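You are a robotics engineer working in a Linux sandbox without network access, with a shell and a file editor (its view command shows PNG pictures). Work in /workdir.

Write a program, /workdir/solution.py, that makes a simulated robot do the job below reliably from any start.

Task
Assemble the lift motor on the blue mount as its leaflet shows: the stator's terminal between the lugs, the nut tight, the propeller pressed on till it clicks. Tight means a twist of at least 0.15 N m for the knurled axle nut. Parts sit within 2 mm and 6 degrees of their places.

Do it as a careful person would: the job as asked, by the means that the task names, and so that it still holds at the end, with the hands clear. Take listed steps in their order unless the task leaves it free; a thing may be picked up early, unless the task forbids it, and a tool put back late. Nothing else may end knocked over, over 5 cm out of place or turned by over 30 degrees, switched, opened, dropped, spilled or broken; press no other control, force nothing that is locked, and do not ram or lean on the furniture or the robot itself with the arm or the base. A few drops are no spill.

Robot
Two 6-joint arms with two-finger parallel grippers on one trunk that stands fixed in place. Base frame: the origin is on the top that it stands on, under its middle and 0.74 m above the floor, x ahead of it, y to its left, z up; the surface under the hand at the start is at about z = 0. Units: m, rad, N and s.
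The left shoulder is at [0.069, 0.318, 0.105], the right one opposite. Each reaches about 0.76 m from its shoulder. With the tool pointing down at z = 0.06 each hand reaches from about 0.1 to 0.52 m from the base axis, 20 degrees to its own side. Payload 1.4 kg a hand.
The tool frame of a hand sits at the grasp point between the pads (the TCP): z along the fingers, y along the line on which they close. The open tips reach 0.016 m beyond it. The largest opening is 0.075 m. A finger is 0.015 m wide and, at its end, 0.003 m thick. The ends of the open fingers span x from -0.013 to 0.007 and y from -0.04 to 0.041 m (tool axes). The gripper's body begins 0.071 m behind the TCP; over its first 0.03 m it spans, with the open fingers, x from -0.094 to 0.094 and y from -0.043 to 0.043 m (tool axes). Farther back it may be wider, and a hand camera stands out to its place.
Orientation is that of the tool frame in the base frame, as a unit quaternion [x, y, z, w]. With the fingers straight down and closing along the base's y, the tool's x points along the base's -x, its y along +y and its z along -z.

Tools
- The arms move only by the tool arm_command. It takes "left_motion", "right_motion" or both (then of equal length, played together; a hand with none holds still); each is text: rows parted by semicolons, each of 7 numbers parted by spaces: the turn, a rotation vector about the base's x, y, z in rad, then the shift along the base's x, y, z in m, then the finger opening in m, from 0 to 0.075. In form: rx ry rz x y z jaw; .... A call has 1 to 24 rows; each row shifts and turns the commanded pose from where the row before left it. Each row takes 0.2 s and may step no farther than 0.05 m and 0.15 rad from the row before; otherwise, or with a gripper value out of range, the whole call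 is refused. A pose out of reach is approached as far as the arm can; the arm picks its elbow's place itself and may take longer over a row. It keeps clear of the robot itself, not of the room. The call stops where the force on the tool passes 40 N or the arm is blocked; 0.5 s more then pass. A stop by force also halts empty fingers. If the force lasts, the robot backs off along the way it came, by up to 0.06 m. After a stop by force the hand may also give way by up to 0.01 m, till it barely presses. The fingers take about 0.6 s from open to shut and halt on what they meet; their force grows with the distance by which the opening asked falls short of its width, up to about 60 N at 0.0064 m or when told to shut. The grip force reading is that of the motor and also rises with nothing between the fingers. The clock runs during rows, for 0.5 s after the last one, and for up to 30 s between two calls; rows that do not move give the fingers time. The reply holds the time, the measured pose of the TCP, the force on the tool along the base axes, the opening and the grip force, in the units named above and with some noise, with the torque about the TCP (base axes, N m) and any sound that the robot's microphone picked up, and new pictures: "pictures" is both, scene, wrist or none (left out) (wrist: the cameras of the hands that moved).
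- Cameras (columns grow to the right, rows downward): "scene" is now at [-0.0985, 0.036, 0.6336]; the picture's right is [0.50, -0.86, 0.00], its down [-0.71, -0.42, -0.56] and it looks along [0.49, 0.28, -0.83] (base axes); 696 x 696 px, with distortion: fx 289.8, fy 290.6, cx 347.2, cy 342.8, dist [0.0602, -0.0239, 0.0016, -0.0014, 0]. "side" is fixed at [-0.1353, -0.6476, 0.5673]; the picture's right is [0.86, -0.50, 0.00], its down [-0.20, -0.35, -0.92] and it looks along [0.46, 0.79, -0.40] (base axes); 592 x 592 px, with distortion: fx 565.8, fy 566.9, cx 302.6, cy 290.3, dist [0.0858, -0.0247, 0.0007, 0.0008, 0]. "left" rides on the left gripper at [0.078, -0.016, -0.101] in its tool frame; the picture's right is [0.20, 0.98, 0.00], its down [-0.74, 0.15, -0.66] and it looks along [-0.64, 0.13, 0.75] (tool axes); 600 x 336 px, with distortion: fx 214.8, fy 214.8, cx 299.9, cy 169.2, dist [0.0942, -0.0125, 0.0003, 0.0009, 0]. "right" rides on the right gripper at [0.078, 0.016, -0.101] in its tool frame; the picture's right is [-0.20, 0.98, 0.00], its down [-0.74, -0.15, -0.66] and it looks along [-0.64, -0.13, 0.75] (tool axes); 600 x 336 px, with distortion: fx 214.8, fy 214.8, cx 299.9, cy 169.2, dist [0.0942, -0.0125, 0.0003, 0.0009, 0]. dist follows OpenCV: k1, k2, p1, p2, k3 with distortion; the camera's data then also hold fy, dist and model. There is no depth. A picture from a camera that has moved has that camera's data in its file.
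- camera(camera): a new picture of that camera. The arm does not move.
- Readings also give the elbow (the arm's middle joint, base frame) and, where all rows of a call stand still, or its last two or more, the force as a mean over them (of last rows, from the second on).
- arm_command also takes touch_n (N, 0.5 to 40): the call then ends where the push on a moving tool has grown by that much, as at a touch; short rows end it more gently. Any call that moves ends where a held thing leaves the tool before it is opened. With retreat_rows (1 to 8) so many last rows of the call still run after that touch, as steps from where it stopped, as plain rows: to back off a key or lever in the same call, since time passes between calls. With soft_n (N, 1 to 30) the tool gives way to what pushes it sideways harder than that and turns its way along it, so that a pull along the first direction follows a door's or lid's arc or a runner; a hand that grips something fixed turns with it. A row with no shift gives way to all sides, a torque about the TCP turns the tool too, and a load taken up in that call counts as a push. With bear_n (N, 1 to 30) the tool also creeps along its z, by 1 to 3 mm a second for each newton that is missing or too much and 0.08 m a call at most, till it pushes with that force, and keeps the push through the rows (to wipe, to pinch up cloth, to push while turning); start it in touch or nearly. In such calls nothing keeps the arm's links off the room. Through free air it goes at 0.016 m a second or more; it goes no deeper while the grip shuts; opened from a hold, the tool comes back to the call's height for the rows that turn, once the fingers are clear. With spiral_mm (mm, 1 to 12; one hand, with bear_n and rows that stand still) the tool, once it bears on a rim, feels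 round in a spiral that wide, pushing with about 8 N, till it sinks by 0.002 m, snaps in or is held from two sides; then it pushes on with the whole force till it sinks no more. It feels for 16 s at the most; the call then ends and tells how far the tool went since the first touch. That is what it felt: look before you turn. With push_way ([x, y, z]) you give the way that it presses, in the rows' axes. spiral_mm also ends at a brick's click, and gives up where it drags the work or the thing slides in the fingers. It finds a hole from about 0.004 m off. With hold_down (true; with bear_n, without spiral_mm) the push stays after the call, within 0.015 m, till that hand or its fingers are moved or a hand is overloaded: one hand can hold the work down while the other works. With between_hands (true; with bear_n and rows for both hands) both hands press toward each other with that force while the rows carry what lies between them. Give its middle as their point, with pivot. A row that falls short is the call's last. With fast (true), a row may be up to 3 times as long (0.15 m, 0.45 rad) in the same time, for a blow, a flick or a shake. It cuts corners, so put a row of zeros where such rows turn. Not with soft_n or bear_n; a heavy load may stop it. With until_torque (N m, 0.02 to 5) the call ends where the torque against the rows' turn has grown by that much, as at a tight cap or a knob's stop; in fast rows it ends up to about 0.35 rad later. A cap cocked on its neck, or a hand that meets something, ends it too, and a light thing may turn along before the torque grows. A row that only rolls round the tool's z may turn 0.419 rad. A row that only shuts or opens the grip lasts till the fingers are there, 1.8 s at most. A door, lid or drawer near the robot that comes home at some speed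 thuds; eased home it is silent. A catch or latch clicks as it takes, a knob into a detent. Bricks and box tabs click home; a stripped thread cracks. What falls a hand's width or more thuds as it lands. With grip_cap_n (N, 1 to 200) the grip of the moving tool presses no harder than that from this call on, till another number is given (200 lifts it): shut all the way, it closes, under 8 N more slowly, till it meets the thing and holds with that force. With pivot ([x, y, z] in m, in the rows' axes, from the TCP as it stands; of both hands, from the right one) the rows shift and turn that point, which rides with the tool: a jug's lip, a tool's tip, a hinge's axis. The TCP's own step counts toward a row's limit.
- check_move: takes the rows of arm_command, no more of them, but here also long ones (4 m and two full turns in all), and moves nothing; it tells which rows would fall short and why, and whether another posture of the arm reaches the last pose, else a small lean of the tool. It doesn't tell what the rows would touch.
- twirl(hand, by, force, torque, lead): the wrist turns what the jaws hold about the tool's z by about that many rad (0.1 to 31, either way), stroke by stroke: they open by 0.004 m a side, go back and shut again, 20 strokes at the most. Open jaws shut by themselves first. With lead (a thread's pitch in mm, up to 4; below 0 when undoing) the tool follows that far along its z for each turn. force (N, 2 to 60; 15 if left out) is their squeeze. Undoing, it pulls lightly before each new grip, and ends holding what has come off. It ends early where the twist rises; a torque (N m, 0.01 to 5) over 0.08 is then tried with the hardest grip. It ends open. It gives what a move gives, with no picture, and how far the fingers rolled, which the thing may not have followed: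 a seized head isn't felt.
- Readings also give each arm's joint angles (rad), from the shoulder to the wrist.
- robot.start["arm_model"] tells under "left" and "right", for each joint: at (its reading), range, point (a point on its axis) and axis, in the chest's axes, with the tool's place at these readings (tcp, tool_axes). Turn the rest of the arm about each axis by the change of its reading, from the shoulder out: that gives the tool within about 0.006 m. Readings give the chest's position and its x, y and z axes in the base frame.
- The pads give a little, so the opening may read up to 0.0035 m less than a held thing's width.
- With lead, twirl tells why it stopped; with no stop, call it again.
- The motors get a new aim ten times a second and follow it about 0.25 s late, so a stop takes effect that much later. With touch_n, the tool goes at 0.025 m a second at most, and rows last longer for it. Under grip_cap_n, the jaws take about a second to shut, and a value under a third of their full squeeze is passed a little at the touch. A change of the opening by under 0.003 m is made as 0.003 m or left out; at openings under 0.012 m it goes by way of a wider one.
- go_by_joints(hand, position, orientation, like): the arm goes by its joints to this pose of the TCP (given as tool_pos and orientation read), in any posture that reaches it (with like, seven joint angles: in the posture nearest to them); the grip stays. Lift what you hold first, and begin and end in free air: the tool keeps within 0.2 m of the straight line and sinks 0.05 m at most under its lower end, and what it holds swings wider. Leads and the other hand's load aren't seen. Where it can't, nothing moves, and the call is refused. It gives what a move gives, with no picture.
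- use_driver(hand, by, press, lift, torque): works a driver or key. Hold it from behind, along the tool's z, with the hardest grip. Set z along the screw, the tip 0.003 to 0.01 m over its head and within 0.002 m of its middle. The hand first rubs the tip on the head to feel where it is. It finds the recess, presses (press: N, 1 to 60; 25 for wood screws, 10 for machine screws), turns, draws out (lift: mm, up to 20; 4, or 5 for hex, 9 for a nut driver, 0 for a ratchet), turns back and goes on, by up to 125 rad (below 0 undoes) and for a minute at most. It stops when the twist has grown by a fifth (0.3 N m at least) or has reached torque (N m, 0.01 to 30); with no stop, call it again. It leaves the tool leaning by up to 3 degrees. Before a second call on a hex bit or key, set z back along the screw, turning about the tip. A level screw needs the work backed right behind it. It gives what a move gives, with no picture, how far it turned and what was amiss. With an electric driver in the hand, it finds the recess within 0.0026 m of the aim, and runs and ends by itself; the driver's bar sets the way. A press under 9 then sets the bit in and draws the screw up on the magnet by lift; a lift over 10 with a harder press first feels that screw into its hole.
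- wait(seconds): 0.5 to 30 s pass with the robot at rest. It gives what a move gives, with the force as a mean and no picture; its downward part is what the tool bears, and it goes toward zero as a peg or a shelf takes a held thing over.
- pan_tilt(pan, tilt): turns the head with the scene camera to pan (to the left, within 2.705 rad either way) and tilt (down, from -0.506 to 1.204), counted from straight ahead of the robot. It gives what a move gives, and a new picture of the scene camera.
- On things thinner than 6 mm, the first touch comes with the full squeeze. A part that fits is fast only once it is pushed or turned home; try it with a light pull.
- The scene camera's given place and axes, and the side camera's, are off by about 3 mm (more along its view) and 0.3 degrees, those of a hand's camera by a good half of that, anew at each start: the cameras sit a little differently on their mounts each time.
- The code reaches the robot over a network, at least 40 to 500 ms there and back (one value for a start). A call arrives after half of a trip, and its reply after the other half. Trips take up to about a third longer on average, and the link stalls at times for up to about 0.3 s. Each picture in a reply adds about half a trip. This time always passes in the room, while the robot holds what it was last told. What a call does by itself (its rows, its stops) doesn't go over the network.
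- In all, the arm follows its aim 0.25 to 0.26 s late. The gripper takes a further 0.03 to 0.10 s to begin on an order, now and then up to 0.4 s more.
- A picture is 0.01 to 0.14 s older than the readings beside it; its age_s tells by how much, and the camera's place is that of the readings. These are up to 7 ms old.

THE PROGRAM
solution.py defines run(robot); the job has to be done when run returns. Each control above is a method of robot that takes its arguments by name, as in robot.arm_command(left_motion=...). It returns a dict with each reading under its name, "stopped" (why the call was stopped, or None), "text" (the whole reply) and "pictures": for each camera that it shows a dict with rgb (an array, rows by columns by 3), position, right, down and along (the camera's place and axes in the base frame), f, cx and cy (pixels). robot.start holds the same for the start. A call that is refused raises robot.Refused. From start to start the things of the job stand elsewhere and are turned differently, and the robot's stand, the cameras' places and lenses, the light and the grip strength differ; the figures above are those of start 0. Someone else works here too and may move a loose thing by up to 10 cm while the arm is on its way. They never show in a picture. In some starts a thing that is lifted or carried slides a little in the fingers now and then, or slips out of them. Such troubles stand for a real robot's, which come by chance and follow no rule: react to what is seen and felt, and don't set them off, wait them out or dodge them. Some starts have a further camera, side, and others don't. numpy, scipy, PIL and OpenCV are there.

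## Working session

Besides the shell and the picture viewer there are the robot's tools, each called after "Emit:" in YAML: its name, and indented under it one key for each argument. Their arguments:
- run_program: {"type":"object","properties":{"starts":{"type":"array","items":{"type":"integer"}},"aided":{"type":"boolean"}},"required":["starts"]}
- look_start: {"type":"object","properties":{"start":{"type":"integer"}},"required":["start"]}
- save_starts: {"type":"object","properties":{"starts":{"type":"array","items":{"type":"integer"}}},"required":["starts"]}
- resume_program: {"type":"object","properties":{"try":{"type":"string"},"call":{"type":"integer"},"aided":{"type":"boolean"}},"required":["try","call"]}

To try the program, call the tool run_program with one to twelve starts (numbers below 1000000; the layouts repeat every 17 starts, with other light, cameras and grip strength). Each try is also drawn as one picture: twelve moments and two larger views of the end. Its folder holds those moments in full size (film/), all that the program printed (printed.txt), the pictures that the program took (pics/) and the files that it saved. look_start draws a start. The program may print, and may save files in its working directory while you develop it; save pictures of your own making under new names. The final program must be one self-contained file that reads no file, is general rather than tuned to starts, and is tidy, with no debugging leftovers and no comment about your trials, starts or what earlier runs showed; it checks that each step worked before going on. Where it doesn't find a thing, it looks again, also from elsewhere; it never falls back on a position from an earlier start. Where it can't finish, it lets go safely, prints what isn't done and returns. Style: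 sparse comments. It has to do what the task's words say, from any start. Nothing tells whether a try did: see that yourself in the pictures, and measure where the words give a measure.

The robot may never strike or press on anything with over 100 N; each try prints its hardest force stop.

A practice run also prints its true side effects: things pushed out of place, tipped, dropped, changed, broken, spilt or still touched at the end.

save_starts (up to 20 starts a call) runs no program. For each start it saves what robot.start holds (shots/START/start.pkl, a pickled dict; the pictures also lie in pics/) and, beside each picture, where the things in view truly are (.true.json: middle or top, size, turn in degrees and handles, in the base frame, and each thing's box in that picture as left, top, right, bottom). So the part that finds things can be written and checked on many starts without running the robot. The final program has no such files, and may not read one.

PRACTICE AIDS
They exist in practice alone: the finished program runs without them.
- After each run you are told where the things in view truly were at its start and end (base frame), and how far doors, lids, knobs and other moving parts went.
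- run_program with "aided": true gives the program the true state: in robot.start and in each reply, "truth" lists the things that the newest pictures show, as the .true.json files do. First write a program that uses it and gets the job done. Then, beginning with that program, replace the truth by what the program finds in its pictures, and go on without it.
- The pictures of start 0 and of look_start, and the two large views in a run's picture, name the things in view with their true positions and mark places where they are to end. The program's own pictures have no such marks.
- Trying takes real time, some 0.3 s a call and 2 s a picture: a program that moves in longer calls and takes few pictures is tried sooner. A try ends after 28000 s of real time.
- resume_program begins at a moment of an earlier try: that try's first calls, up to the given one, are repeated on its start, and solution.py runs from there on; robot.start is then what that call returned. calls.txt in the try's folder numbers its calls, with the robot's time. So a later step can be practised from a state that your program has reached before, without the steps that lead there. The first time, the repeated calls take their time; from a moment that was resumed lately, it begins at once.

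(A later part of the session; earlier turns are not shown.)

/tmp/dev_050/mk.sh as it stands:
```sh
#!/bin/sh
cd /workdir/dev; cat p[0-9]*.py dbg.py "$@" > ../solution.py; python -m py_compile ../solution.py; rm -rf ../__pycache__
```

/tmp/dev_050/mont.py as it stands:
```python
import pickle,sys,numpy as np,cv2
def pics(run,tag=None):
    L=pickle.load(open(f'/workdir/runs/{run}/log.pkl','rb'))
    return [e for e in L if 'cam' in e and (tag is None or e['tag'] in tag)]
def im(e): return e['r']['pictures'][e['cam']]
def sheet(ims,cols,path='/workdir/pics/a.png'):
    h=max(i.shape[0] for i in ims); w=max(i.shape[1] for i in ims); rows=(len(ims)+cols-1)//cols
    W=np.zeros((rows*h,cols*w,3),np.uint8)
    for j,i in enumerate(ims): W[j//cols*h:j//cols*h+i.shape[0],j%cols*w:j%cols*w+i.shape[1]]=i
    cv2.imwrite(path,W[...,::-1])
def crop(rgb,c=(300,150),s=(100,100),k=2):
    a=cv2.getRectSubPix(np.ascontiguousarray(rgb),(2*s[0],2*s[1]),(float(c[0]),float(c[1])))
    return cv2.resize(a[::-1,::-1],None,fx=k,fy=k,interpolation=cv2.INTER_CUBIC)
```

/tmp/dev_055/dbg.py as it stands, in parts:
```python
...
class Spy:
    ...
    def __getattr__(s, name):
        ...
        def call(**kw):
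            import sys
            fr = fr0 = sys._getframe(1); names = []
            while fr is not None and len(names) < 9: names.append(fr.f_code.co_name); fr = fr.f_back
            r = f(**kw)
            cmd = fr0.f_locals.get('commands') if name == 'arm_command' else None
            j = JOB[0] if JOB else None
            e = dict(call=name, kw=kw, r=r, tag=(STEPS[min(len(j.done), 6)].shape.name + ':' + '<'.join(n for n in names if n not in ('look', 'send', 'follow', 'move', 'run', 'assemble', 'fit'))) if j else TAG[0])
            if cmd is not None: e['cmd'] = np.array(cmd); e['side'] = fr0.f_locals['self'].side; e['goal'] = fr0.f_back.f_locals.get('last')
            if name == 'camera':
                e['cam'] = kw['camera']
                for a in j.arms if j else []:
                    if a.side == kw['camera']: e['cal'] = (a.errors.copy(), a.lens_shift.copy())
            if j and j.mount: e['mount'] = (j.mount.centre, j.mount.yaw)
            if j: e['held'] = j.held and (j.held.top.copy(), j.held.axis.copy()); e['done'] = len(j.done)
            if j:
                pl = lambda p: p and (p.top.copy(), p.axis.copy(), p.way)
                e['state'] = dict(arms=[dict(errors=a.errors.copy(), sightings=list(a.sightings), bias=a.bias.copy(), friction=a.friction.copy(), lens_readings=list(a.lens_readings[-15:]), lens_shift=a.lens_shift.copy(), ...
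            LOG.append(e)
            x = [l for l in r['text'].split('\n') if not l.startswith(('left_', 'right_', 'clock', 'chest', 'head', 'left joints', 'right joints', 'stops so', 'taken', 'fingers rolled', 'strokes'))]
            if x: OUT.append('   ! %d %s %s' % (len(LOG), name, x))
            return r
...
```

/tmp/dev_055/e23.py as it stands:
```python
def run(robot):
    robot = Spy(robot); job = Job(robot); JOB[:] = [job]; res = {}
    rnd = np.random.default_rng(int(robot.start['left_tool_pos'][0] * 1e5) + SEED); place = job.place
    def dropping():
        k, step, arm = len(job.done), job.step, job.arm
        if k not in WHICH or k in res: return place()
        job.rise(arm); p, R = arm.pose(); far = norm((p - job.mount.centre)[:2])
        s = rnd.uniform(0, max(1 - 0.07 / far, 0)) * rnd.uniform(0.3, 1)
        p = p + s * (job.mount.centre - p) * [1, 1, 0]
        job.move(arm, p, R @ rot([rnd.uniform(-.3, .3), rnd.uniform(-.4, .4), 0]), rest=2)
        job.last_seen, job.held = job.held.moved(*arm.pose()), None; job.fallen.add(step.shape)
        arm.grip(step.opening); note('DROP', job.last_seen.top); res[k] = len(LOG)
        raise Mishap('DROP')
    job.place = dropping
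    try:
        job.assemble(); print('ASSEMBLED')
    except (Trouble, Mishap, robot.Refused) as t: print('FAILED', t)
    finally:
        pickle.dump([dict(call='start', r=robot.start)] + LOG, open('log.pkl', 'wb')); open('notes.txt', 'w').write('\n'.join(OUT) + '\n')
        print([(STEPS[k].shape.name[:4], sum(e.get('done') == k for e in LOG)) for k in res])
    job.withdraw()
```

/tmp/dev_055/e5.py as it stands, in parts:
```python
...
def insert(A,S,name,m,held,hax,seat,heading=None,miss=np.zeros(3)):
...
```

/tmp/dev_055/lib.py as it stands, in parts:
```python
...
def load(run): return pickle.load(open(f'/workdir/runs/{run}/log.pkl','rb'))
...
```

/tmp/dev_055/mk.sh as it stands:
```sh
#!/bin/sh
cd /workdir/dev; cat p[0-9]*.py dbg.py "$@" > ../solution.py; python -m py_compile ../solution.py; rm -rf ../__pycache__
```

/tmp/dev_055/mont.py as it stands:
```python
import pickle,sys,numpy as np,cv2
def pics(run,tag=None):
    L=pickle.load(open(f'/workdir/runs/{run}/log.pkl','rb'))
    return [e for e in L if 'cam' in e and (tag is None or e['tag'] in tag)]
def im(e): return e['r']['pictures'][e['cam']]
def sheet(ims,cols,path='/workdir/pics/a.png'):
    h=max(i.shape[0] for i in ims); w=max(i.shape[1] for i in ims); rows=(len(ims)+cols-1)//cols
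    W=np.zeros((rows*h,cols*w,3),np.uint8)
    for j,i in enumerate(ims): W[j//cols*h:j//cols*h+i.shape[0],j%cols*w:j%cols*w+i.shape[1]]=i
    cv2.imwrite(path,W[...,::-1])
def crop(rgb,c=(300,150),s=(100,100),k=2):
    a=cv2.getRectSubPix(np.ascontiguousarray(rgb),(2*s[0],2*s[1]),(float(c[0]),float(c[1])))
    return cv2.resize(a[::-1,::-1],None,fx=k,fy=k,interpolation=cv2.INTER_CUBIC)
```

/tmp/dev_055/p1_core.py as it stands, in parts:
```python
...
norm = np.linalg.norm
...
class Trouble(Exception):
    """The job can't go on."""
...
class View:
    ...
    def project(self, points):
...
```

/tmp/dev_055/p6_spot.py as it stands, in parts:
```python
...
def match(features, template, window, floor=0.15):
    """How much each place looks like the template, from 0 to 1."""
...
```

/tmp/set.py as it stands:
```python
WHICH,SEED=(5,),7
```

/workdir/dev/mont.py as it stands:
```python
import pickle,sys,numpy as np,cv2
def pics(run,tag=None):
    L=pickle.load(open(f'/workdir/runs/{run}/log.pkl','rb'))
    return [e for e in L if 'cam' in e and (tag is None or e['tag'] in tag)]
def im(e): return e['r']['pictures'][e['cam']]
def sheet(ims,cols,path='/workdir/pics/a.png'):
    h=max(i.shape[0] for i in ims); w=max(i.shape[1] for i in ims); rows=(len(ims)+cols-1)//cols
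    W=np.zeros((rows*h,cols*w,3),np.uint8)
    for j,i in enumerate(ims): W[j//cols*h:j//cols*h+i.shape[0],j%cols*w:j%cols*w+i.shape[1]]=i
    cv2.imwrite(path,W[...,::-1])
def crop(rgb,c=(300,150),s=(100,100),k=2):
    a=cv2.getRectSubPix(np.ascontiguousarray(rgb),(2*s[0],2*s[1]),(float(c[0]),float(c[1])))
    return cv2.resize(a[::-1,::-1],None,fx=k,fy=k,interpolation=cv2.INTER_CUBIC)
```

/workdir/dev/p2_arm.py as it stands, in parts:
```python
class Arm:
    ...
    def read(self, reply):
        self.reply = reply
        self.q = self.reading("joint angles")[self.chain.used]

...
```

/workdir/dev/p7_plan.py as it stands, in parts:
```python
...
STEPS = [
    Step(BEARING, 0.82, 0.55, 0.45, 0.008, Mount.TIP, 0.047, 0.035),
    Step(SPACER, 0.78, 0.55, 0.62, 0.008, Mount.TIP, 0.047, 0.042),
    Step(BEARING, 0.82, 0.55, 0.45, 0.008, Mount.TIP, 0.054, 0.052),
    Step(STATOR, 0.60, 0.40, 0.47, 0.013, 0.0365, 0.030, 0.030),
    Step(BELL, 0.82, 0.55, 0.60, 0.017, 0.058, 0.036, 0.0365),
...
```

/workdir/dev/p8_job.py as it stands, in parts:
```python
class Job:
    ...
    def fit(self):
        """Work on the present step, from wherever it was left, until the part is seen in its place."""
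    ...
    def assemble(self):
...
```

```bash
cd /tmp; python - <<'EOF'
import pickle
n='bearing,spacer,stator,bell,propeller'
A=pickle.load(open(f'/tmp/u2_base_{n}.pkl','rb')); B=pickle.load(open(f'/tmp/u2_both_{n}.pkl','rb'))
import sys; sys.path.insert(0,'/workdir/dev')
from lib import *
C=pickle.load(open('/tmp/lies3.pkl','rb'))
seen={}
for a,b,k in zip(A,B,C):
    if a[4] is not None and a[7]<0.07:
        seen[a[0],a[2]]=seen.get((a[0],a[2]),0)+1
        if seen[a[0],a[2]]<4: print(a[:3],k['done'],np.array(k['truth']['centre'])-k['mount'][0],a[4],'|',round(a[3],2),round(a[5]),round(a[6],3),'|',round(b[3],2),round(b[5]),round(b[6],3))
print(seen)
ims=[]
for k in [k for k in C if k['name']=='bearing' and k['truth'] and norm((k['near']-k['mount'][0])[:2])<0.07][:12:6]:
    ims+=[crop(v.rgb,v.project(np.array(k['truth']['centre'])),(80,60),2) for v in k['views']]
sheet(ims,3)
EOF
```

```text
('031_start94', 180, 'spacer') 1 [-0.02  -0.001  0.037] 90 | 0.61 90 0.006 | 0.64 90 0.007
('032_start103', 316, 'bell') 4 [ 0.007 -0.011  0.067] 22 | 0.62 180 0.02 | 0.63 180 0.019
('032_start103', 322, 'bell') 4 [ 0.007 -0.011  0.067] 22 | 0.61 180 0.02 | 0.63 180 0.021
('032_start106', 221, 'bearing') 2 [ 0.003 -0.     0.039] 0 | 0.45 0 0.001 | 0.46 66 0.023
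('032_start106', 426, 'bell') 4 [0.002 0.005 0.066] 24 | 0.62 180 0.006 | 0.63 0 0.015
('032_start106', 442, 'bell') 4 [0.002 0.005 0.066] 24 | 0.65 180 0.006 | 0.65 180 0.006
('032_start106', 448, 'bell') 4 [0.002 0.005 0.066] 24 | 0.62 180 0.005 | 0.63 180 0.004
('032_start111', 130, 'spacer') 1 [-0.022 -0.008  0.036] 89 | 0.64 90 0.001 | 0.66 90 0.001
('032_start111', 157, 'spacer') 1 [-0.022 -0.008  0.036] 89 | 0.66 90 0.003 | 0.67 90 0.002
('032_start111', 184, 'spacer') 1 [-0.022 -0.008  0.036] 89 | 0.62 90 0.002 | 0.63 90 0.002
('045_start168', 211, 'bearing') 2 [ 0.009 -0.002  0.039] 0 | 0.33 61 0.008 | 0.42 78 0.034
('045_start168', 217, 'bearing') 2 [ 0.009 -0.002  0.039] 0 | 0.46 0 0.007 | 0.41 90 0.02
('045_start168', 225, 'bearing') 2 [ 0.009 -0.002  0.039] 0 | 0.49 0 0.007 | 0.45 90 0.021
('050_start200', 301, 'bell') 4 [ 0.003 -0.004  0.06 ] 12 | 0.65 180 0.008 | 0.67 0 0.015
('050_start200', 308, 'bell') 4 [ 0.003 -0.004  0.06 ] 12 | 0.68 163 0.011 | 0.7 0 0.012
('050_start200', 330, 'bell') 4 [ 0.003 -0.004  0.06 ] 12 | 0.67 180 0.011 | 0.68 163 0.015
('055_start4', 211, 'bearing') 2 [ 0.005 -0.     0.039] 0 | 0.47 0 0.005 | 0.44 57 0.037
{('031_start94', 'spacer'): 1, ('032_start103', 'bell'): 2, ('032_start106', 'bearing'): 1, ('032_start106', 'bell'): 10, ('032_start111', 'spacer'): 9, ('045_start168', 'bearing'): 39, ('050_start200', 'bell'): 14, ('055_start4', 'bearing'): 1}
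```

View /workdir/pics/a.png

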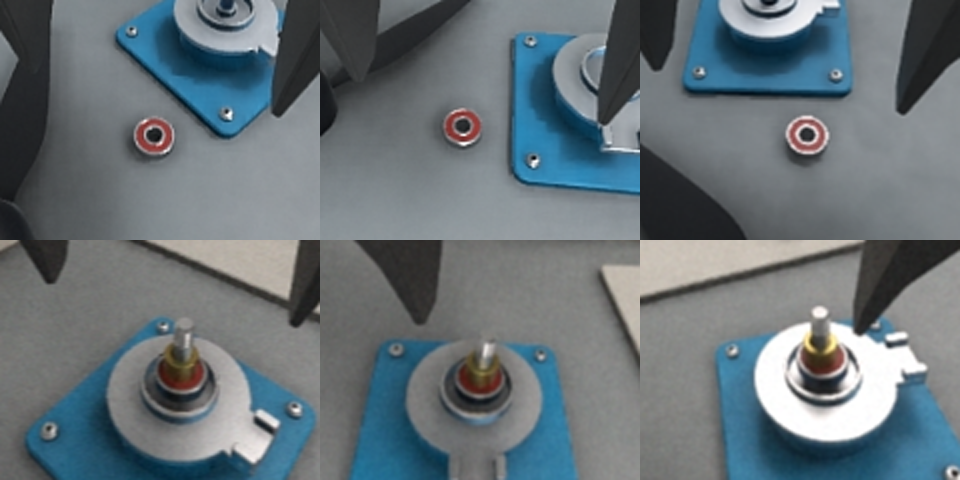

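```bash
cd /tmp; python - <<'EOF'
import pickle
n='bearing,spacer,stator,bell,propeller'
B=pickle.load(open(f'/tmp/u2_both_{n}.pkl','rb'))
print([(b[0],round(float(b[3]),2),b[4]) for b in B if b[2]=='bearing' and b[4] is not None and b[7]>0.02])
print([(b[0],b[1],b[2],round(float(b[3]),2)) for b in B if b[4] is None and b[2] in('spacer','bell') and b[3]>0.45])
EOF
cd /workdir/dev; sed -i 's/Step(BEARING, 0.82, 0.55, 0.45,/Step(BEARING, 0.82, 0.55, 0.53,/' p7_plan.py; grep -n "Step(BEARING" p7_plan.py
sed 's/s = rnd.uniform(0, max(1 - 0.07 \/ far, 0)) \* rnd.uniform(0.3, 1)/s = 1 - rnd.uniform(0.0, 0.07) \/ far/; s/R @ rot(\[rnd.uniform(-.3, .3), rnd.uniform(-.4, .4), 0\])/job.upright()/' e23.py > e24.py
python - <<'EOF'
s=open('/workdir/dev/e24.py').read()
s=s.replace("    def dropping():","    global WHICH; WHICH = (int(rnd.choice(POOL)),)\n    def dropping():")
s=s.replace("        job.assemble(); print('ASSEMBLED')","        del STEPS[WHICH[0] + 2:]\n        job.assemble(); print('ASSEMBLED')")
open('/workdir/dev/e24.py','w').write(s)
EOF
sed -i 's/STEPS\[min(len(j.done), 6)\]/STEPS[min(len(j.done), len(STEPS) - 1)]/' dbg.py
cat e24.py; printf 'POOL,SEED=(0,1,2,3,4,5),1\n' > /tmp/set.py; ./mk.sh e24.py /tmp/set.py
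```

```text
[('030_start70', 0.85, 0), ('030_start71', 0.77, 0), ('030_start72', 0.87, 0), ('030_start73', 0.83, 0), ('032_start103', 0.83, 0), ('032_start103', 0.81, 0), ('032_start106', 0.85, 0), ('032_start106', 0.83, 0), ('045_start160', 0.64, 26), ('055_start2', 0.84, 0), ('055_start4', 0.84, 0), ('055_start6', 0.47, 90), ('055_start7', 0.76, 0), ('055_start8', 0.8, 0), ('057_start206', 0.78, 0)]
[('031_start94', 212, 'spacer', 0.71), ('031_start94', 236, 'spacer', 0.72), ('031_start94', 242, 'spacer', 0.71), ('031_start94', 266, 'spacer', 0.72), ('031_start94', 290, 'spacer', 0.62), ('031_start94', 296, 'spacer', 0.52), ('031_start94', 302, 'spacer', 0.51), ('032_start106', 483, 'bell', 0.72), ('032_start106', 489, 'bell', 0.73), ('032_start106', 561, 'bell', 0.68), ('032_start106', 567, 'bell', 0.72), ('032_start111', 217, 'spacer', 0.69)]
26:    Step(BEARING, 0.82, 0.55, 0.53, 0.008, Mount.TIP, 0.047, 0.035),
28:    Step(BEARING, 0.82, 0.55, 0.53, 0.008, Mount.TIP, 0.054, 0.052),
def run(robot):
    robot = Spy(robot); job = Job(robot); JOB[:] = [job]; res = {}
    rnd = np.random.default_rng(int(robot.start['left_tool_pos'][0] * 1e5) + SEED); place = job.place
    global WHICH; WHICH = (int(rnd.choice(POOL)),)
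    def dropping():
        k, step, arm = len(job.done), job.step, job.arm
        if k not in WHICH or k in res: return place()
        job.rise(arm); p, R = arm.pose(); far = norm((p - job.mount.centre)[:2])
        s = 1 - rnd.uniform(0.0, 0.07) / far
        p = p + s * (job.mount.centre - p) * [1, 1, 0]
        job.move(arm, p, job.upright(), rest=2)
        job.last_seen, job.held = job.held.moved(*arm.pose()), None; job.fallen.add(step.shape)
        arm.grip(step.opening); note('DROP', job.last_seen.top); res[k] = len(LOG)
        raise Mishap('DROP')
    job.place = dropping
    try:
        del STEPS[WHICH[0] + 2:]
        job.assemble(); print('ASSEMBLED')
    except (Trouble, Mishap, robot.Refused) as t: print('FAILED', t)
    finally:
        pickle.dump([dict(call='start', r=robot.start)] + LOG, open('log.pkl', 'wb')); open('notes.txt', 'w').write('\n'.join(OUT) + '\n')
        print([(STEPS[k].shape.name[:4], sum(e.get('done') == k for e in LOG)) for k in res])
    job.withdraw()
```

```bash
cd /workdir/dev; sed -i 's/Step(BEARING, 0.82, 0.55, 0.53,/Step(BEARING, 0.82, 0.55, 0.48,/' p7_plan.py
python - <<'EOF'
s=open('/workdir/dev/e24.py').read()
s=s.replace("        del STEPS[WHICH[0] + 2:]\n","")
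s=s.replace("    job.place = dropping\n","""    job.place = dropping; fit = job.fit
    def stopping():
        if len(job.done) > WHICH[0]: raise Trouble('STOP, RECOVERED')
        fit()
    job.fit = stopping
""")
open('/workdir/dev/e24.py','w').write(s)
EOF
./mk.sh e24.py /tmp/set.py
```

```text
(no output)
```

Emit:
run_program:
  starts: [1,2,3,5,6,7,8,9,10,11]
  aided: true

```text
start 1: the program ran to its end; ended at 203 s after 140 calls; force stops 0; side effects: none; picture: runs/058_start1/film.png
truly, at the start (base frame, m): ball bearing middle [0.235, -0.082, 0.022], turned 69.0 degrees; ball bearing middle [0.292, -0.103, 0.022], turned 69.0 degrees; brass bearing spacer middle [0.216, -0.134, 0.023], turned 69.0 degrees; copper-wound stator middle [0.28, -0.181, 0.019], turned -111.0 degrees; rotor bell middle [0.434, -0.067, 0.014], turned -126.0 degrees; knurled axle nut middle [0.363, -0.202, 0.018], turned -50.0 degrees; spinner propeller middle [0.348, 0.217, 0.02], turned 49.0 degrees; red motor arm middle [0.374, -0.37, 0.039], turned 90.0 degrees; white motor arm middle [0.43, -0.37, 0.039], turned 90.0 degrees; white motor arm middle [0.318, -0.37, 0.039], turned 90.0 degrees; arm board middle [0.397, -0.37, 0.009], turned -90.0 degrees; top plate middle [0.512, -0.37, 0.023], turned 0.0 degrees; red motor arm middle [0.262, -0.37, 0.039], turned 90.0 degrees; motor parts board middle [0.304, -0.156, 0.012], turned -111.0 degrees; lift motor leaflet middle [0.612, 0.005, 0.133], turned -92.0 degrees; quadcopter hub plate middle [0.375, -0.67, 0.024], turned -90.0 degrees
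truly, at the end (base frame, m): ball bearing middle [0.367, 0.05, 0.056], turned 66.0 degrees; ball bearing middle [0.367, 0.05, 0.039], turned 78.0 degrees; brass bearing spacer middle [0.367, 0.05, 0.047], turned 71.0 degrees; copper-wound stator middle [0.354, 0.045, 0.047], turned -89.0 degrees; rotor bell middle [0.434, -0.067, 0.014], turned -126.0 degrees; knurled axle nut middle [0.363, -0.202, 0.018], turned -50.0 degrees; spinner propeller middle [0.348, 0.217, 0.02], turned 49.0 degrees; white motor arm middle [0.318, -0.37, 0.039], turned 90.0 degrees; red motor arm middle [0.374, -0.37, 0.039], turned 90.0 degrees; red motor arm middle [0.262, -0.37, 0.039], turned 90.0 degrees; white motor arm middle [0.43, -0.37, 0.039], turned 90.0 degrees; arm board middle [0.397, -0.37, 0.009], turned -90.0 degrees; top plate middle [0.512, -0.37, 0.023], turned 0.0 degrees; motor parts board middle [0.304, -0.156, 0.012], turned -111.0 degrees; quadcopter hub plate middle [0.375, -0.67, 0.024], turned -90.0 degrees; red signal plug middle [-0.088, 0.311, 0.007], turned 0.0 degrees
FAILED STOP, RECOVERED
[('stat', 18)]

start 2: the program ran to its end; ended at 731 s after 458 calls; force stops 0; side effects: none; picture: runs/058_start2/film.png
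truly, at the start (base frame, m): ball bearing middle [0.206, 0.204, 0.022], turned 62.0 degrees; ball bearing middle [0.259, 0.176, 0.022], turned 62.0 degrees; brass bearing spacer middle [0.181, 0.156, 0.023], turned 62.0 degrees; copper-wound stator middle [0.248, 0.108, 0.019], turned 60.0 degrees; rotor bell middle [0.113, 0.04, 0.014], turned -107.0 degrees; knurled axle nut middle [0.352, 0.089, 0.018], turned -149.0 degrees; spinner propeller middle [0.318, 0.389, 0.02], turned 54.0 degrees; lift motor leaflet middle [0.579, 0.343, 0.133], turned -88.0 degrees; quadcopter hub plate middle [0.325, -0.42, 0.024], turned -90.0 degrees; white motor arm middle [0.38, -0.12, 0.039], turned 90.0 degrees; arm board middle [0.347, -0.12, 0.009], turned -90.0 degrees; top plate middle [0.462, -0.12, 0.023], turned 0.0 degrees; red motor arm middle [0.324, -0.12, 0.039], turned 90.0 degrees; quadcopter leaflet middle [0.596, -0.42, 0.133], turned -90.0 degrees; white motor arm middle [0.268, -0.12, 0.039], turned 90.0 degrees; motor parts board middle [0.265, 0.123, 0.012], turned -118.0 degrees
truly, at the end (base frame, m): ball bearing middle [0.317, 0.3, 0.055], turned 44.0 degrees; ball bearing middle [0.317, 0.3, 0.038], turned 90.0 degrees; brass bearing spacer middle [0.317, 0.3, 0.047], turned 114.0 degrees; copper-wound stator middle [0.309, 0.3, 0.041], turned -90.0 degrees; rotor bell middle [0.317, 0.3, 0.051], turned -30.0 degrees; knurled axle nut middle [0.317, 0.3, 0.069], turned 152.0 degrees; spinner propeller middle [0.318, 0.389, 0.02], turned 54.0 degrees; quadcopter hub plate middle [0.325, -0.42, 0.024], turned -90.0 degrees; quadcopter leaflet middle [0.596, -0.42, 0.133], turned -90.0 degrees; arm board middle [0.347, -0.12, 0.009], turned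 -90.0 degrees; red motor arm middle [0.324, -0.12, 0.039], turned 90.0 degrees; white motor arm middle [0.268, -0.12, 0.039], turned 90.0 degrees; white motor arm middle [0.38, -0.12, 0.039], turned 90.0 degrees; red motor arm middle [0.212, -0.12, 0.039], turned 90.0 degrees; flight controller middle [0.412, -0.665, 0.016], turned -90.0 degrees; top plate middle [0.462, -0.12, 0.023], turned 0.0 degrees
FAILED STOP, RECOVERED
[('nut', 286)]

start 3: the program ran to its end; ended at 924 s after 433 calls; force stops 0; side effects: none; picture: runs/058_start3/film.png
truly, at the start (base frame, m): ball bearing middle [0.307, -0.085, 0.022], turned 93.0 degrees; ball bearing middle [0.367, -0.083, 0.022], turned 93.0 degrees; brass bearing spacer middle [0.31, -0.14, 0.023], turned 93.0 degrees; copper-wound stator middle [0.388, -0.159, 0.019], turned -87.0 degrees; rotor bell middle [0.194, -0.111, 0.014], turned -178.0 degrees; knurled axle nut middle [0.486, -0.167, 0.018], turned 93.0 degrees; spinner propeller middle [0.241, 0.139, 0.02], turned -66.0 degrees; red motor arm middle [0.374, -0.37, 0.039], turned 90.0 degrees; white motor arm middle [0.43, -0.37, 0.039], turned 90.0 degrees; white motor arm middle [0.318, -0.37, 0.039], turned 90.0 degrees; arm board middle [0.397, -0.37, 0.009], turned -90.0 degrees; top plate middle [0.512, -0.37, 0.023], turned 0.0 degrees; red motor arm middle [0.262, -0.37, 0.039], turned 90.0 degrees; motor parts board middle [0.399, -0.126, 0.012], turned -87.0 degrees; lift motor leaflet middle [0.64, 0.013, 0.133], turned -91.0 degrees; quadcopter hub plate middle [0.375, -0.67, 0.024], turned -90.0 degrees
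truly, at the end (base frame, m): ball bearing middle [0.367, 0.05, 0.056], turned 100.0 degrees; ball bearing middle [0.367, 0.05, 0.039], turned 106.0 degrees; brass bearing spacer middle [0.367, 0.05, 0.047], turned 112.0 degrees; copper-wound stator middle [0.359, 0.05, 0.041], turned -89.0 degrees; rotor bell middle [0.194, -0.111, 0.014], turned -178.0 degrees; knurled axle nut middle [0.486, -0.167, 0.018], turned 93.0 degrees; spinner propeller middle [0.241, 0.139, 0.02], turned -66.0 degrees; white motor arm middle [0.318, -0.37, 0.039], turned 90.0 degrees; red motor arm middle [0.374, -0.37, 0.039], turned 90.0 degrees; red motor arm middle [0.262, -0.37, 0.039], turned 90.0 degrees; arm board middle [0.397, -0.37, 0.009], turned -90.0 degrees; white motor arm middle [0.43, -0.37, 0.039], turned 90.0 degrees; top plate middle [0.512, -0.37, 0.023], turned 0.0 degrees; motor parts board middle [0.399, -0.126, 0.012], turned -87.0 degrees; quadcopter hub plate middle [0.375, -0.67, 0.024], turned -90.0 degrees; red signal plug middle [-0.088, 0.311, 0.007], turned 0.0 degrees
FAILED STOP, RECOVERED
[('stat', 294)]

start 5: the program ran to its end; ended at 811 s after 465 calls; force stops 0; side effects: none; picture: runs/058_start5/film.png
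truly, at the start (base frame, m): ball bearing middle [0.13, 0.178, 0.022], turned 75.0 degrees; ball bearing middle [0.188, 0.163, 0.022], turned 75.0 degrees; brass bearing spacer middle [0.116, 0.125, 0.023], turned 75.0 degrees; copper-wound stator middle [0.174, 0.083, 0.019], turned 160.0 degrees; rotor bell middle [0.322, 0.175, 0.019], turned 40.0 degrees; knurled axle nut middle [0.301, 0.056, 0.018], turned -24.0 degrees; spinner propeller middle [0.269, 0.403, 0.02], turned -119.0 degrees; lift motor leaflet middle [0.527, 0.217, 0.133], turned -91.0 degrees; quadcopter leaflet middle [0.546, -0.42, 0.133], turned -90.0 degrees; top plate middle [0.412, -0.12, 0.023], turned 0.0 degrees; quadcopter hub plate middle [0.275, -0.42, 0.024], turned -90.0 degrees; white motor arm middle [0.33, -0.12, 0.039], turned 90.0 degrees; arm board middle [0.297, -0.12, 0.009], turned -90.0 degrees; red motor arm middle [0.274, -0.12, 0.039], turned 90.0 degrees; white motor arm middle [0.218, -0.12, 0.039], turned 90.0 degrees; motor parts board middle [0.205, 0.111, 0.012], turned -105.0 degrees
truly, at the end (base frame, m): ball bearing middle [0.267, 0.3, 0.038], turned 77.0 degrees; ball bearing middle [0.267, 0.3, 0.055], turned 121.0 degrees; brass bearing spacer middle [0.267, 0.3, 0.047], turned 112.0 degrees; copper-wound stator middle [0.259, 0.3, 0.041], turned -89.0 degrees; rotor bell middle [0.267, 0.3, 0.051], turned 31.0 degrees; knurled axle nut middle [0.267, 0.3, 0.069], turned -68.0 degrees; spinner propeller middle [0.269, 0.403, 0.02], turned -119.0 degrees; quadcopter hub plate middle [0.275, -0.42, 0.024], turned -90.0 degrees; quadcopter leaflet middle [0.546, -0.42, 0.133], turned -90.0 degrees; arm board middle [0.297, -0.12, 0.009], turned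 -90.0 degrees; flight controller middle [0.362, -0.665, 0.016], turned -90.0 degrees; white motor arm middle [0.33, -0.12, 0.039], turned 90.0 degrees; red motor arm middle [0.274, -0.12, 0.039], turned 90.0 degrees; clip-in battery middle [0.422, -0.662, 0.021], turned -90.0 degrees; white motor arm middle [0.218, -0.12, 0.039], turned 90.0 degrees; top plate middle [0.412, -0.12, 0.023], turned 0.0 degrees
FAILED STOP, RECOVERED
[('nut', 285)]

start 6: the program ran to its end; ended at 414 s after 247 calls; force stops 0; side effects: none; picture: runs/058_start6/film.png
truly, at the start (base frame, m): ball bearing middle [0.307, -0.091, 0.022], turned 84.0 degrees; ball bearing middle [0.367, -0.098, 0.022], turned 84.0 degrees; brass bearing spacer middle [0.302, -0.146, 0.023], turned 84.0 degrees; copper-wound stator middle [0.376, -0.176, 0.019], turned -96.0 degrees; rotor bell middle [0.263, -0.204, 0.02], turned 118.0 degrees; knurled axle nut middle [0.472, -0.199, 0.018], turned 84.0 degrees; spinner propeller middle [0.337, 0.224, 0.02], turned -55.0 degrees; red motor arm middle [0.374, -0.37, 0.039], turned 90.0 degrees; white motor arm middle [0.43, -0.37, 0.039], turned 90.0 degrees; white motor arm middle [0.318, -0.37, 0.039], turned 90.0 degrees; arm board middle [0.397, -0.37, 0.009], turned -90.0 degrees; top plate middle [0.512, -0.37, 0.023], turned 0.0 degrees; red motor arm middle [0.262, -0.37, 0.039], turned 90.0 degrees; motor parts board middle [0.392, -0.146, 0.012], turned -96.0 degrees; lift motor leaflet middle [0.643, 0.025, 0.133], turned -89.0 degrees; quadcopter hub plate middle [0.375, -0.67, 0.024], turned -90.0 degrees
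truly, at the end (base frame, m): ball bearing middle [0.367, 0.05, 0.055], turned 95.0 degrees; ball bearing middle [0.367, 0.05, 0.038], turned 97.0 degrees; brass bearing spacer middle [0.367, 0.05, 0.047], turned 103.0 degrees; copper-wound stator middle [0.359, 0.05, 0.041], turned -90.0 degrees; rotor bell middle [0.367, 0.051, 0.051], turned 132.0 degrees; knurled axle nut middle [0.472, -0.199, 0.018], turned 84.0 degrees; spinner propeller middle [0.337, 0.224, 0.02], turned -55.0 degrees; white motor arm middle [0.318, -0.37, 0.039], turned 90.0 degrees; red motor arm middle [0.374, -0.37, 0.039], turned 90.0 degrees; red motor arm middle [0.262, -0.37, 0.039], turned 90.0 degrees; white motor arm middle [0.43, -0.37, 0.039], turned 90.0 degrees; arm board middle [0.397, -0.37, 0.009], turned -90.0 degrees; top plate middle [0.512, -0.37, 0.023], turned 0.0 degrees; motor parts board middle [0.392, -0.146, 0.012], turned -96.0 degrees; quadcopter hub plate middle [0.375, -0.67, 0.024], turned -90.0 degrees; red signal plug middle [-0.088, 0.311, 0.007], turned 0.0 degrees
FAILED STOP, RECOVERED
[('bell', 104)]

start 7: the program ran to its end; ended at 1470 s after 771 calls; force stops 0; side effects: none; picture: runs/058_start7/film.png
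truly, at the start (base frame, m): ball bearing middle [0.192, 0.167, 0.022], turned 85.0 degrees; ball bearing middle [0.252, 0.162, 0.022], turned 85.0 degrees; brass bearing spacer middle [0.188, 0.112, 0.023], turned 85.0 degrees; copper-wound stator middle [0.263, 0.084, 0.019], turned -95.0 degrees; rotor bell middle [0.324, 0.237, 0.018], turned 147.0 degrees; knurled axle nut middle [0.375, 0.052, 0.018], turned 105.0 degrees; spinner propeller middle [0.225, 0.443, 0.02], turned -6.0 degrees; lift motor leaflet middle [0.565, 0.244, 0.133], turned -98.0 degrees; quadcopter hub plate middle [0.325, -0.42, 0.024], turned -90.0 degrees; white motor arm middle [0.38, -0.12, 0.039], turned 90.0 degrees; arm board middle [0.347, -0.12, 0.009], turned -90.0 degrees; top plate middle [0.462, -0.12, 0.023], turned 0.0 degrees; red motor arm middle [0.324, -0.12, 0.039], turned 90.0 degrees; quadcopter leaflet middle [0.596, -0.42, 0.133], turned -90.0 degrees; white motor arm middle [0.268, -0.12, 0.039], turned 90.0 degrees; motor parts board middle [0.278, 0.115, 0.012], turned -95.0 degrees
truly, at the end (base frame, m): ball bearing middle [0.317, 0.3, 0.055], turned 125.0 degrees; ball bearing middle [0.317, 0.3, 0.038], turned 120.0 degrees; brass bearing spacer middle [0.317, 0.3, 0.047], turned 143.0 degrees; copper-wound stator middle [0.309, 0.299, 0.041], turned -90.0 degrees; rotor bell middle [0.317, 0.3, 0.051], turned -120.0 degrees; knurled axle nut middle [0.317, 0.3, 0.069], turned -44.0 degrees; spinner propeller middle [0.22, 0.447, 0.02], turned 0.0 degrees; quadcopter hub plate middle [0.325, -0.42, 0.024], turned -90.0 degrees; quadcopter leaflet middle [0.596, -0.42, 0.133], turned -90.0 degrees; arm board middle [0.347, -0.12, 0.009], turned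 -90.0 degrees; red motor arm middle [0.324, -0.12, 0.039], turned 90.0 degrees; white motor arm middle [0.268, -0.12, 0.039], turned 90.0 degrees; white motor arm middle [0.38, -0.12, 0.039], turned 90.0 degrees; flight controller middle [0.412, -0.665, 0.016], turned -90.0 degrees; red motor arm middle [0.212, -0.12, 0.039], turned 90.0 degrees; top plate middle [0.462, -0.12, 0.023], turned 0.0 degrees
FAILED STOP, RECOVERED
[('nut', 583)]

start 8: the program ran to its end; ended at 216 s after 163 calls; force stops 0; side effects: none; picture: runs/058_start8/film.png
truly, at the start (base frame, m): ball bearing middle [0.301, -0.105, 0.022], turned 104.0 degrees; ball bearing middle [0.359, -0.091, 0.022], turned 104.0 degrees; brass bearing spacer middle [0.314, -0.159, 0.023], turned 104.0 degrees; copper-wound stator middle [0.394, -0.161, 0.019], turned -76.0 degrees; rotor bell middle [0.212, -0.003, 0.014], turned 10.0 degrees; knurled axle nut middle [0.492, -0.149, 0.018], turned 104.0 degrees; spinner propeller middle [0.319, 0.183, 0.02], turned 132.0 degrees; red motor arm middle [0.374, -0.37, 0.039], turned 90.0 degrees; white motor arm middle [0.43, -0.37, 0.039], turned 90.0 degrees; white motor arm middle [0.318, -0.37, 0.039], turned 90.0 degrees; arm board middle [0.397, -0.37, 0.009], turned -90.0 degrees; top plate middle [0.512, -0.37, 0.023], turned 0.0 degrees; red motor arm middle [0.262, -0.37, 0.039], turned 90.0 degrees; motor parts board middle [0.399, -0.127, 0.012], turned -76.0 degrees; lift motor leaflet middle [0.646, 0.05, 0.133], turned -90.0 degrees; quadcopter hub plate middle [0.375, -0.67, 0.024], turned -90.0 degrees
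truly, at the end (base frame, m): ball bearing middle [0.367, 0.05, 0.056], turned 53.0 degrees; ball bearing middle [0.367, 0.05, 0.039], turned 120.0 degrees; brass bearing spacer middle [0.367, 0.05, 0.047], turned 120.0 degrees; copper-wound stator middle [0.394, -0.161, 0.019], turned -76.0 degrees; rotor bell middle [0.212, -0.003, 0.014], turned 10.0 degrees; knurled axle nut middle [0.493, -0.149, 0.018], turned 104.0 degrees; spinner propeller middle [0.319, 0.183, 0.02], turned 132.0 degrees; white motor arm middle [0.318, -0.37, 0.039], turned 90.0 degrees; red motor arm middle [0.262, -0.37, 0.039], turned 90.0 degrees; red motor arm middle [0.374, -0.37, 0.039], turned 90.0 degrees; arm board middle [0.397, -0.37, 0.009], turned -90.0 degrees; white motor arm middle [0.43, -0.37, 0.039], turned 90.0 degrees; top plate middle [0.512, -0.37, 0.023], turned 0.0 degrees; quadcopter hub plate middle [0.375, -0.67, 0.024], turned -90.0 degrees; motor parts board middle [0.399, -0.127, 0.012], turned -76.0 degrees; red signal plug middle [-0.088, 0.311, 0.007], turned 0.0 degrees
FAILED STOP, RECOVERED
[('bear', 77)]

start 9: the program ran to its end; ended at 775 s after 428 calls; force stops 0; side effects: none; picture: runs/058_start9/film.png
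truly, at the start (base frame, m): ball bearing middle [0.123, 0.118, 0.022], turned 98.0 degrees; ball bearing middle [0.183, 0.126, 0.022], turned 98.0 degrees; brass bearing spacer middle [0.13, 0.064, 0.023], turned 98.0 degrees; copper-wound stator middle [0.21, 0.052, 0.019], turned -82.0 degrees; rotor bell middle [0.14, -0.012, 0.02], turned -81.0 degrees; knurled axle nut middle [0.308, 0.052, 0.018], turned 98.0 degrees; spinner propeller middle [0.282, 0.323, 0.021], turned -74.0 degrees; lift motor leaflet middle [0.544, 0.234, 0.133], turned -90.0 degrees; top plate middle [0.412, -0.17, 0.023], turned 0.0 degrees; white motor arm middle [0.33, -0.17, 0.039], turned 90.0 degrees; arm board middle [0.297, -0.17, 0.009], turned -90.0 degrees; red motor arm middle [0.274, -0.17, 0.039], turned 90.0 degrees; quadcopter leaflet middle [0.546, -0.47, 0.133], turned -90.0 degrees; white motor arm middle [0.218, -0.17, 0.039], turned 90.0 degrees; quadcopter hub plate middle [0.275, -0.47, 0.024], turned -90.0 degrees; red motor arm middle [0.162, -0.17, 0.039], turned 90.0 degrees
truly, at the end (base frame, m): ball bearing middle [0.267, 0.25, 0.055], turned 155.0 degrees; ball bearing middle [0.267, 0.25, 0.038], turned 141.0 degrees; brass bearing spacer middle [0.267, 0.25, 0.047], turned 154.0 degrees; copper-wound stator middle [0.259, 0.25, 0.041], turned -91.0 degrees; rotor bell middle [0.267, 0.25, 0.051], turned -23.0 degrees; knurled axle nut middle [0.267, 0.25, 0.069], turned -64.0 degrees; spinner propeller middle [0.282, 0.323, 0.021], turned -74.0 degrees; quadcopter hub plate middle [0.275, -0.47, 0.024], turned -90.0 degrees; quadcopter leaflet middle [0.546, -0.47, 0.133], turned -90.0 degrees; white motor arm middle [0.33, -0.17, 0.039],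 turned 90.0 degrees; arm board middle [0.297, -0.17, 0.009], turned -90.0 degrees; red motor arm middle [0.274, -0.17, 0.039], turned 90.0 degrees; white motor arm middle [0.218, -0.17, 0.039], turned 90.0 degrees; top plate middle [0.412, -0.17, 0.023], turned 0.0 degrees; red motor arm middle [0.162, -0.17, 0.039], turned 90.0 degrees; flight controller middle [0.362, -0.715, 0.016], turned -90.0 degrees
FAILED STOP, RECOVERED
[('nut', 268)]

start 10: the program ran to its end; ended at 377 s after 281 calls; force stops 0; side effects: none; picture: runs/058_start10/film.png
truly, at the start (base frame, m): ball bearing middle [0.314, -0.105, 0.022], turned 91.0 degrees; ball bearing middle [0.374, -0.105, 0.022], turned 91.0 degrees; brass bearing spacer middle [0.314, -0.16, 0.023], turned 91.0 degrees; copper-wound stator middle [0.392, -0.182, 0.019], turned -89.0 degrees; rotor bell middle [0.101, -0.023, 0.014], turned 128.0 degrees; knurled axle nut middle [0.483, -0.158, 0.018], turned 80.0 degrees; spinner propeller middle [0.367, 0.176, 0.02], turned -15.0 degrees; red motor arm middle [0.374, -0.37, 0.039], turned 90.0 degrees; white motor arm middle [0.43, -0.37, 0.039], turned 90.0 degrees; white motor arm middle [0.318, -0.37, 0.039], turned 90.0 degrees; arm board middle [0.397, -0.37, 0.009], turned -90.0 degrees; top plate middle [0.512, -0.37, 0.023], turned 0.0 degrees; red motor arm middle [0.262, -0.37, 0.039], turned 90.0 degrees; motor parts board middle [0.404, -0.15, 0.012], turned -89.0 degrees; lift motor leaflet middle [0.646, 0.05, 0.133], turned -90.0 degrees; quadcopter hub plate middle [0.375, -0.67, 0.024], turned -90.0 degrees
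truly, at the end (base frame, m): ball bearing middle [0.367, 0.05, 0.055], turned 100.0 degrees; ball bearing middle [0.367, 0.05, 0.038], turned 109.0 degrees; brass bearing spacer middle [0.367, 0.05, 0.047], turned 112.0 degrees; copper-wound stator middle [0.359, 0.05, 0.041], turned -90.0 degrees; rotor bell middle [0.366, 0.05, 0.051], turned -170.0 degrees; knurled axle nut middle [0.483, -0.158, 0.018], turned 80.0 degrees; spinner propeller middle [0.367, 0.176, 0.02], turned -15.0 degrees; white motor arm middle [0.318, -0.37, 0.039], turned 90.0 degrees; red motor arm middle [0.262, -0.37, 0.039], turned 90.0 degrees; red motor arm middle [0.374, -0.37, 0.039], turned 90.0 degrees; arm board middle [0.397, -0.37, 0.009], turned -90.0 degrees; white motor arm middle [0.43, -0.37, 0.039], turned 90.0 degrees; top plate middle [0.512, -0.37, 0.023], turned 0.0 degrees; motor parts board middle [0.404, -0.15, 0.012], turned -89.0 degrees; quadcopter hub plate middle [0.375, -0.67, 0.024], turned -90.0 degrees; red signal plug middle [-0.088, 0.311, 0.007], turned 0.0 degrees
FAILED STOP, RECOVERED
[('bell', 104)]

start 11: the program ran to its end; ended at 717 s after 442 calls; force stops 0; side effects: none; picture: runs/058_start11/film.png
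truly, at the start (base frame, m): ball bearing middle [0.199, 0.206, 0.022], turned 95.0 degrees; ball bearing middle [0.259, 0.211, 0.022], turned 95.0 degrees; brass bearing spacer middle [0.204, 0.151, 0.023], turned 95.0 degrees; copper-wound stator middle [0.282, 0.136, 0.019], turned -85.0 degrees; rotor bell middle [0.185, 0.086, 0.021], turned -152.0 degrees; knurled axle nut middle [0.38, 0.154, 0.018], turned -167.0 degrees; spinner propeller middle [0.26, 0.468, 0.02], turned 131.0 degrees; lift motor leaflet middle [0.542, 0.33, 0.133], turned -92.0 degrees; quadcopter leaflet middle [0.546, -0.37, 0.133], turned -90.0 degrees; quadcopter hub plate middle [0.275, -0.37, 0.024], turned -90.0 degrees; motor parts board middle [0.293, 0.169, 0.012], turned -85.0 degrees; top plate middle [0.412, -0.07, 0.023], turned 0.0 degrees; white motor arm middle [0.33, -0.07, 0.039], turned 90.0 degrees; arm board middle [0.297, -0.07, 0.009], turned -90.0 degrees; red motor arm middle [0.274, -0.07, 0.039], turned 90.0 degrees; white motor arm middle [0.218, -0.07, 0.039], turned 90.0 degrees
truly, at the end (base frame, m): ball bearing middle [0.267, 0.35, 0.055], turned 96.0 degrees; ball bearing middle [0.267, 0.35, 0.038], turned 132.0 degrees; brass bearing spacer middle [0.267, 0.35, 0.047], turned 156.0 degrees; copper-wound stator middle [0.259, 0.35, 0.041], turned -90.0 degrees; rotor bell middle [0.267, 0.35, 0.051], turned -46.0 degrees; knurled axle nut middle [0.267, 0.35, 0.069], turned -1.0 degrees; spinner propeller middle [0.26, 0.468, 0.02], turned 131.0 degrees; quadcopter hub plate middle [0.275, -0.37, 0.024], turned -90.0 degrees; quadcopter leaflet middle [0.546, -0.37, 0.133], turned -90.0 degrees; flight controller middle [0.362, -0.615, 0.016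], turned -90.0 degrees; clip-in battery middle [0.422, -0.612, 0.021], turned -90.0 degrees; orange push-on propeller middle [0.307, -0.675, 0.022], turned 0.0 degrees; green push-on propeller middle [0.257, -0.675, 0.022], turned 0.0 degrees; gold thumb nut middle [0.362, -0.677, 0.019], turned 90.0 degrees; propeller board middle [0.297, -0.675, 0.014], turned -90.0 degrees; nose camera middle [0.427, -0.671, 0.023], turned -90.0 degrees
FAILED STOP, RECOVERED
[('nut', 263)]
```

```bash
cd /workdir/runs; awk '/DROP/{f=1} f' 058_start1/notes.txt | cut -c1-170 | head -20; echo; awk '/DROP/{f=1} f' 058_start3/notes.txt | grep -E "MISHAP|lies|overturn|axle|grip" | cut -c1-170 | head -50;  echo; awk '/DROP/{f=1} f' 058_start7/notes.txt | grep -E "MISHAP|lies|overturn|grip" | cut -c1-170 | head -60; python - <<'EOF'
import glob,re
import numpy as np
S={}
for f in glob.glob('/workdir/runs/04[5-9]*/notes.txt')+glob.glob('/workdir/runs/05[017]*/notes.txt')+glob.glob('/workdir/runs/03[3-9]*/notes.txt'):
    L=open(f).read().split('\n'); name=None; last=[]; idx=0
    for l in L:
        if ' == ' in l:
            if l.endswith(' 0') and name and last: S.setdefault(name,[]).append(max(last[-3:]))
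            name=l.split()[2]; last=[]
        if re.match(r'\d+ axle',l): last.append(float(l.split()[2]))
for k,v in S.items(): print(k,len(v),np.percentile(v,[0,1,5,25,50,75]).round(2))
EOF
```

```text
137 DROP [364.7 42.5 105.8]
137 MISHAP DROP
137 == stator 1
139 axle 0.340 [-0.0 -0.1 45.6] [-1000.0 -5.1 -0.1] T(354 45 z35-59 t1 y-89.0)
139 axle 0.154 [-0.0 0.0 56.4] [-967.0 -254.6 -0.6] T(354 45 z35-59 t1 y-89.0)
139 axle 0.047 [-0.0 -0.0 68.1] [-944.1 -329.7 -0.2] T(354 45 z35-59 t1 y-89.0)
139 == bell 0

155 MISHAP DROP
164 lies 0.662 [392.6 -26.0 10.0] 7.448 0.000 T(391 -19 z-1-30 t7 y-126.0)
171 MISHAP it isn't where it was
181 lies 0.665 [394.7 -24.6 8.0] 0.000 0.000 T(391 -19 z-1-30 t7 y-126.0)
190 MISHAP it isn't where it was
200 lies 0.696 [394.0 -23.9 8.0] 10.534 -45.000 T(391 -19 z-1-30 t7 y-126.0)
209 MISHAP it isn't where it was
219 lies 0.255 [294.3 -67.3 18.0] 90.000 94.897 T(391 -19 z-1-30 t7 y-126.0)
225 lies 0.147 [415.0 -187.3 8.0] 104.854 92.380 T(391 -19 z-1-30 t7 y-126.0)
235 lies 0.254 [521.3 113.6 12.0] 44.691 0.000 T(391 -19 z-1-30 t7 y-126.0)
256 lies 0.691 [393.1 -24.0 8.0] 10.534 -45.000 T(391 -19 z-1-30 t7 y-126.0)
265 MISHAP it isn't where it was
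275 lies 0.168 [428.6 -182.6 10.0] 59.178 -89.959 T(391 -19 z-1-30 t7 y-126.0)
285 lies 0.257 [528.0 41.0 0.0] 135.309 -180.000 T(391 -19 z-1-30 t7 y-126.0)
291 lies 0.226 [366.1 56.0 38.0] 90.000 172.552 T(391 -19 z-1-30 t7 y-126.0)
300 lies 0.254 [329.1 -43.1 14.0] 97.427 -92.509 T(391 -19 z-1-30 t7 y-126.0)
308 lies 0.224 [522.3 36.0 6.0] 127.861 -180.000 T(391 -19 z-1-30 t7 y-126.0)
315 lies 0.430 [401.7 0.7 34.0] 19.331 -99.808 T(391 -19 z-1-30 t7 y-126.0)
322 lies 0.677 [395.7 -26.1 14.0] 0.000 0.000 T(391 -19 z-1-30 t7 y-126.0)
329 lies 0.668 [394.4 -23.4 6.0] 0.000 0.000 T(391 -19 z-1-30 t7 y-126.0)
338 MISHAP it isn't where it was
348 lies 0.157 [393.6 -188.6 -8.0] 90.000 92.552 T(391 -19 z-1-30 t7 y-126.0)
358 lies 0.229 [521.4 51.7 8.0] 44.691 0.000 T(391 -19 z-1-30 t7 y-126.0)
367 lies 0.260 [330.4 -68.1 0.0] 60.671 88.153 T(391 -19 z-1-30 t7 y-126.0)
376 lies 0.276 [529.9 -3.1 -2.0] 44.691 0.000 T(391 -19 z-1-30 t7 y-126.0)
382 lies 0.230 [387.1 49.0 12.0] 90.000 -165.103 T(391 -19 z-1-30 t7 y-126.0)
390 lies 0.442 [391.7 0.0 32.0] 16.187 -77.534 T(391 -19 z-1-30 t7 y-126.0)
397 lies 0.678 [395.9 -26.1 14.0] 0.000 0.000 T(391 -19 z-1-30 t7 y-126.0)
404 lies 0.657 [393.9 -24.1 8.0] 0.000 0.000 T(391 -19 z-1-30 t7 y-126.0)
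414 grip 0.049
431 axle 0.953 [0.1 -0.0 52.8] [-999.9 -13.8 0.9] T(359 50 z30-52 t0 y-89.0)
431 axle 0.953 [0.2 -0.1 52.9] [-999.9 -13.9 0.6] T(359 50 z30-52 t0 y-89.0)
431 axle 0.170 [-0.0 -0.1 69.1] [-975.1 221.9 0.3] T(359 50 z30-52 t0 y-89.0)

405 MISHAP DROP
415 lies 0.279 [216.7 444.1 22.0] 40.185 -105.744 T(262 501 z-5-29 t90 y138.0)
421 lies 0.390 [354.1 262.3 0.0] 150.371 58.205 T(262 501 z-5-29 t90 y138.0)
427 lies 0.451 [353.4 264.7 0.0] 149.326 79.134 T(262 501 z-5-29 t90 y138.0)
428 overturn left 23.442 [355.0 265.1 3.3] -0.600 -0.440 [353.7 503.4 16.6] 1.310 0.770
435 grip 0.000
435 MISHAP the fingers didn't close on it
446 lies 0.274 [216.0 443.4 22.0] 35.886 -95.892 T(262 501 z-5-29 t90 y138.0)
452 lies 0.450 [352.6 258.0 0.0] 172.574 -3.407 T(262 501 z-5-29 t90 y138.0)
453 overturn left 18.059 [353.6 256.5 2.9] -1.000 -0.440 [250.5 108.2 16.6] -1.320 0.770
460 grip 0.000
460 MISHAP the fingers didn't close on it
471 lies 0.299 [231.3 434.9 18.0] 101.837 -17.568 T(262 501 z-5-29 t90 y138.0)
477 lies 0.365 [354.7 255.3 2.0] 150.890 -31.900 T(262 501 z-5-29 t90 y138.0)
483 lies 0.454 [353.4 260.0 0.0] 171.297 50.377 T(262 501 z-5-29 t90 y138.0)
484 overturn left 19.878 [354.9 259.2 2.9] -0.600 -0.440 [332.1 533.6 16.6] 1.310 0.770
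491 grip 0.000
491 MISHAP the fingers didn't close on it
502 lies 0.257 [217.4 310.6 20.0] 82.573 -7.491 T(262 501 z-5-29 t90 y138.0)
508 lies 0.268 [301.4 251.3 18.0] 97.438 -89.615 T(262 501 z-5-29 t90 y138.0)
514 lies 0.366 [346.5 334.5 0.0] 34.181 34.994 T(262 501 z-5-29 t90 y138.0)
520 lies 0.408 [354.6 331.5 0.0] 154.699 -45.000 T(262 501 z-5-29 t90 y138.0)
529 lies 0.511 [258.1 494.4 16.0] 82.573 52.509 T(262 501 z-5-29 t90 y138.0)
535 lies 0.412 [258.7 493.9 14.0] 90.000 47.448 T(262 501 z-5-29 t90 y138.0)
536 overturn left 41.059 [260.1 495.3 20.0] 0.060 0.000 [369.3 479.3 17.1] 1.310 0.770
543 grip 0.023
559 lies 0.438 [361.3 479.3 18.0] 52.139 102.857 T(366 485 z-8-30 t52 y139.0)
560 overturn left 2.385 [361.0 480.6 25.8] 1.260 0.000 [155.1 596.3 17.1] -1.320 0.770
567 grip 0.023
584 lies 0.788 [158.4 593.6 16.0] 7.448 0.000 T(158 602 z0-19 t0 y21.0)
596 grip 0.025
bearing 211 [0.76 0.84 0.87 0.95 1.   1.  ]
spacer 106 [0.35 0.38 0.45 0.55 0.65 0.74]
stator 104 [0.66 0.75 0.81 0.91 0.94 0.98]
bell 103 [0.54 0.54 0.58 0.75 0.8  0.84]
nut 102 [0.3  0.31 0.36 0.41 0.44 0.5 ]
```

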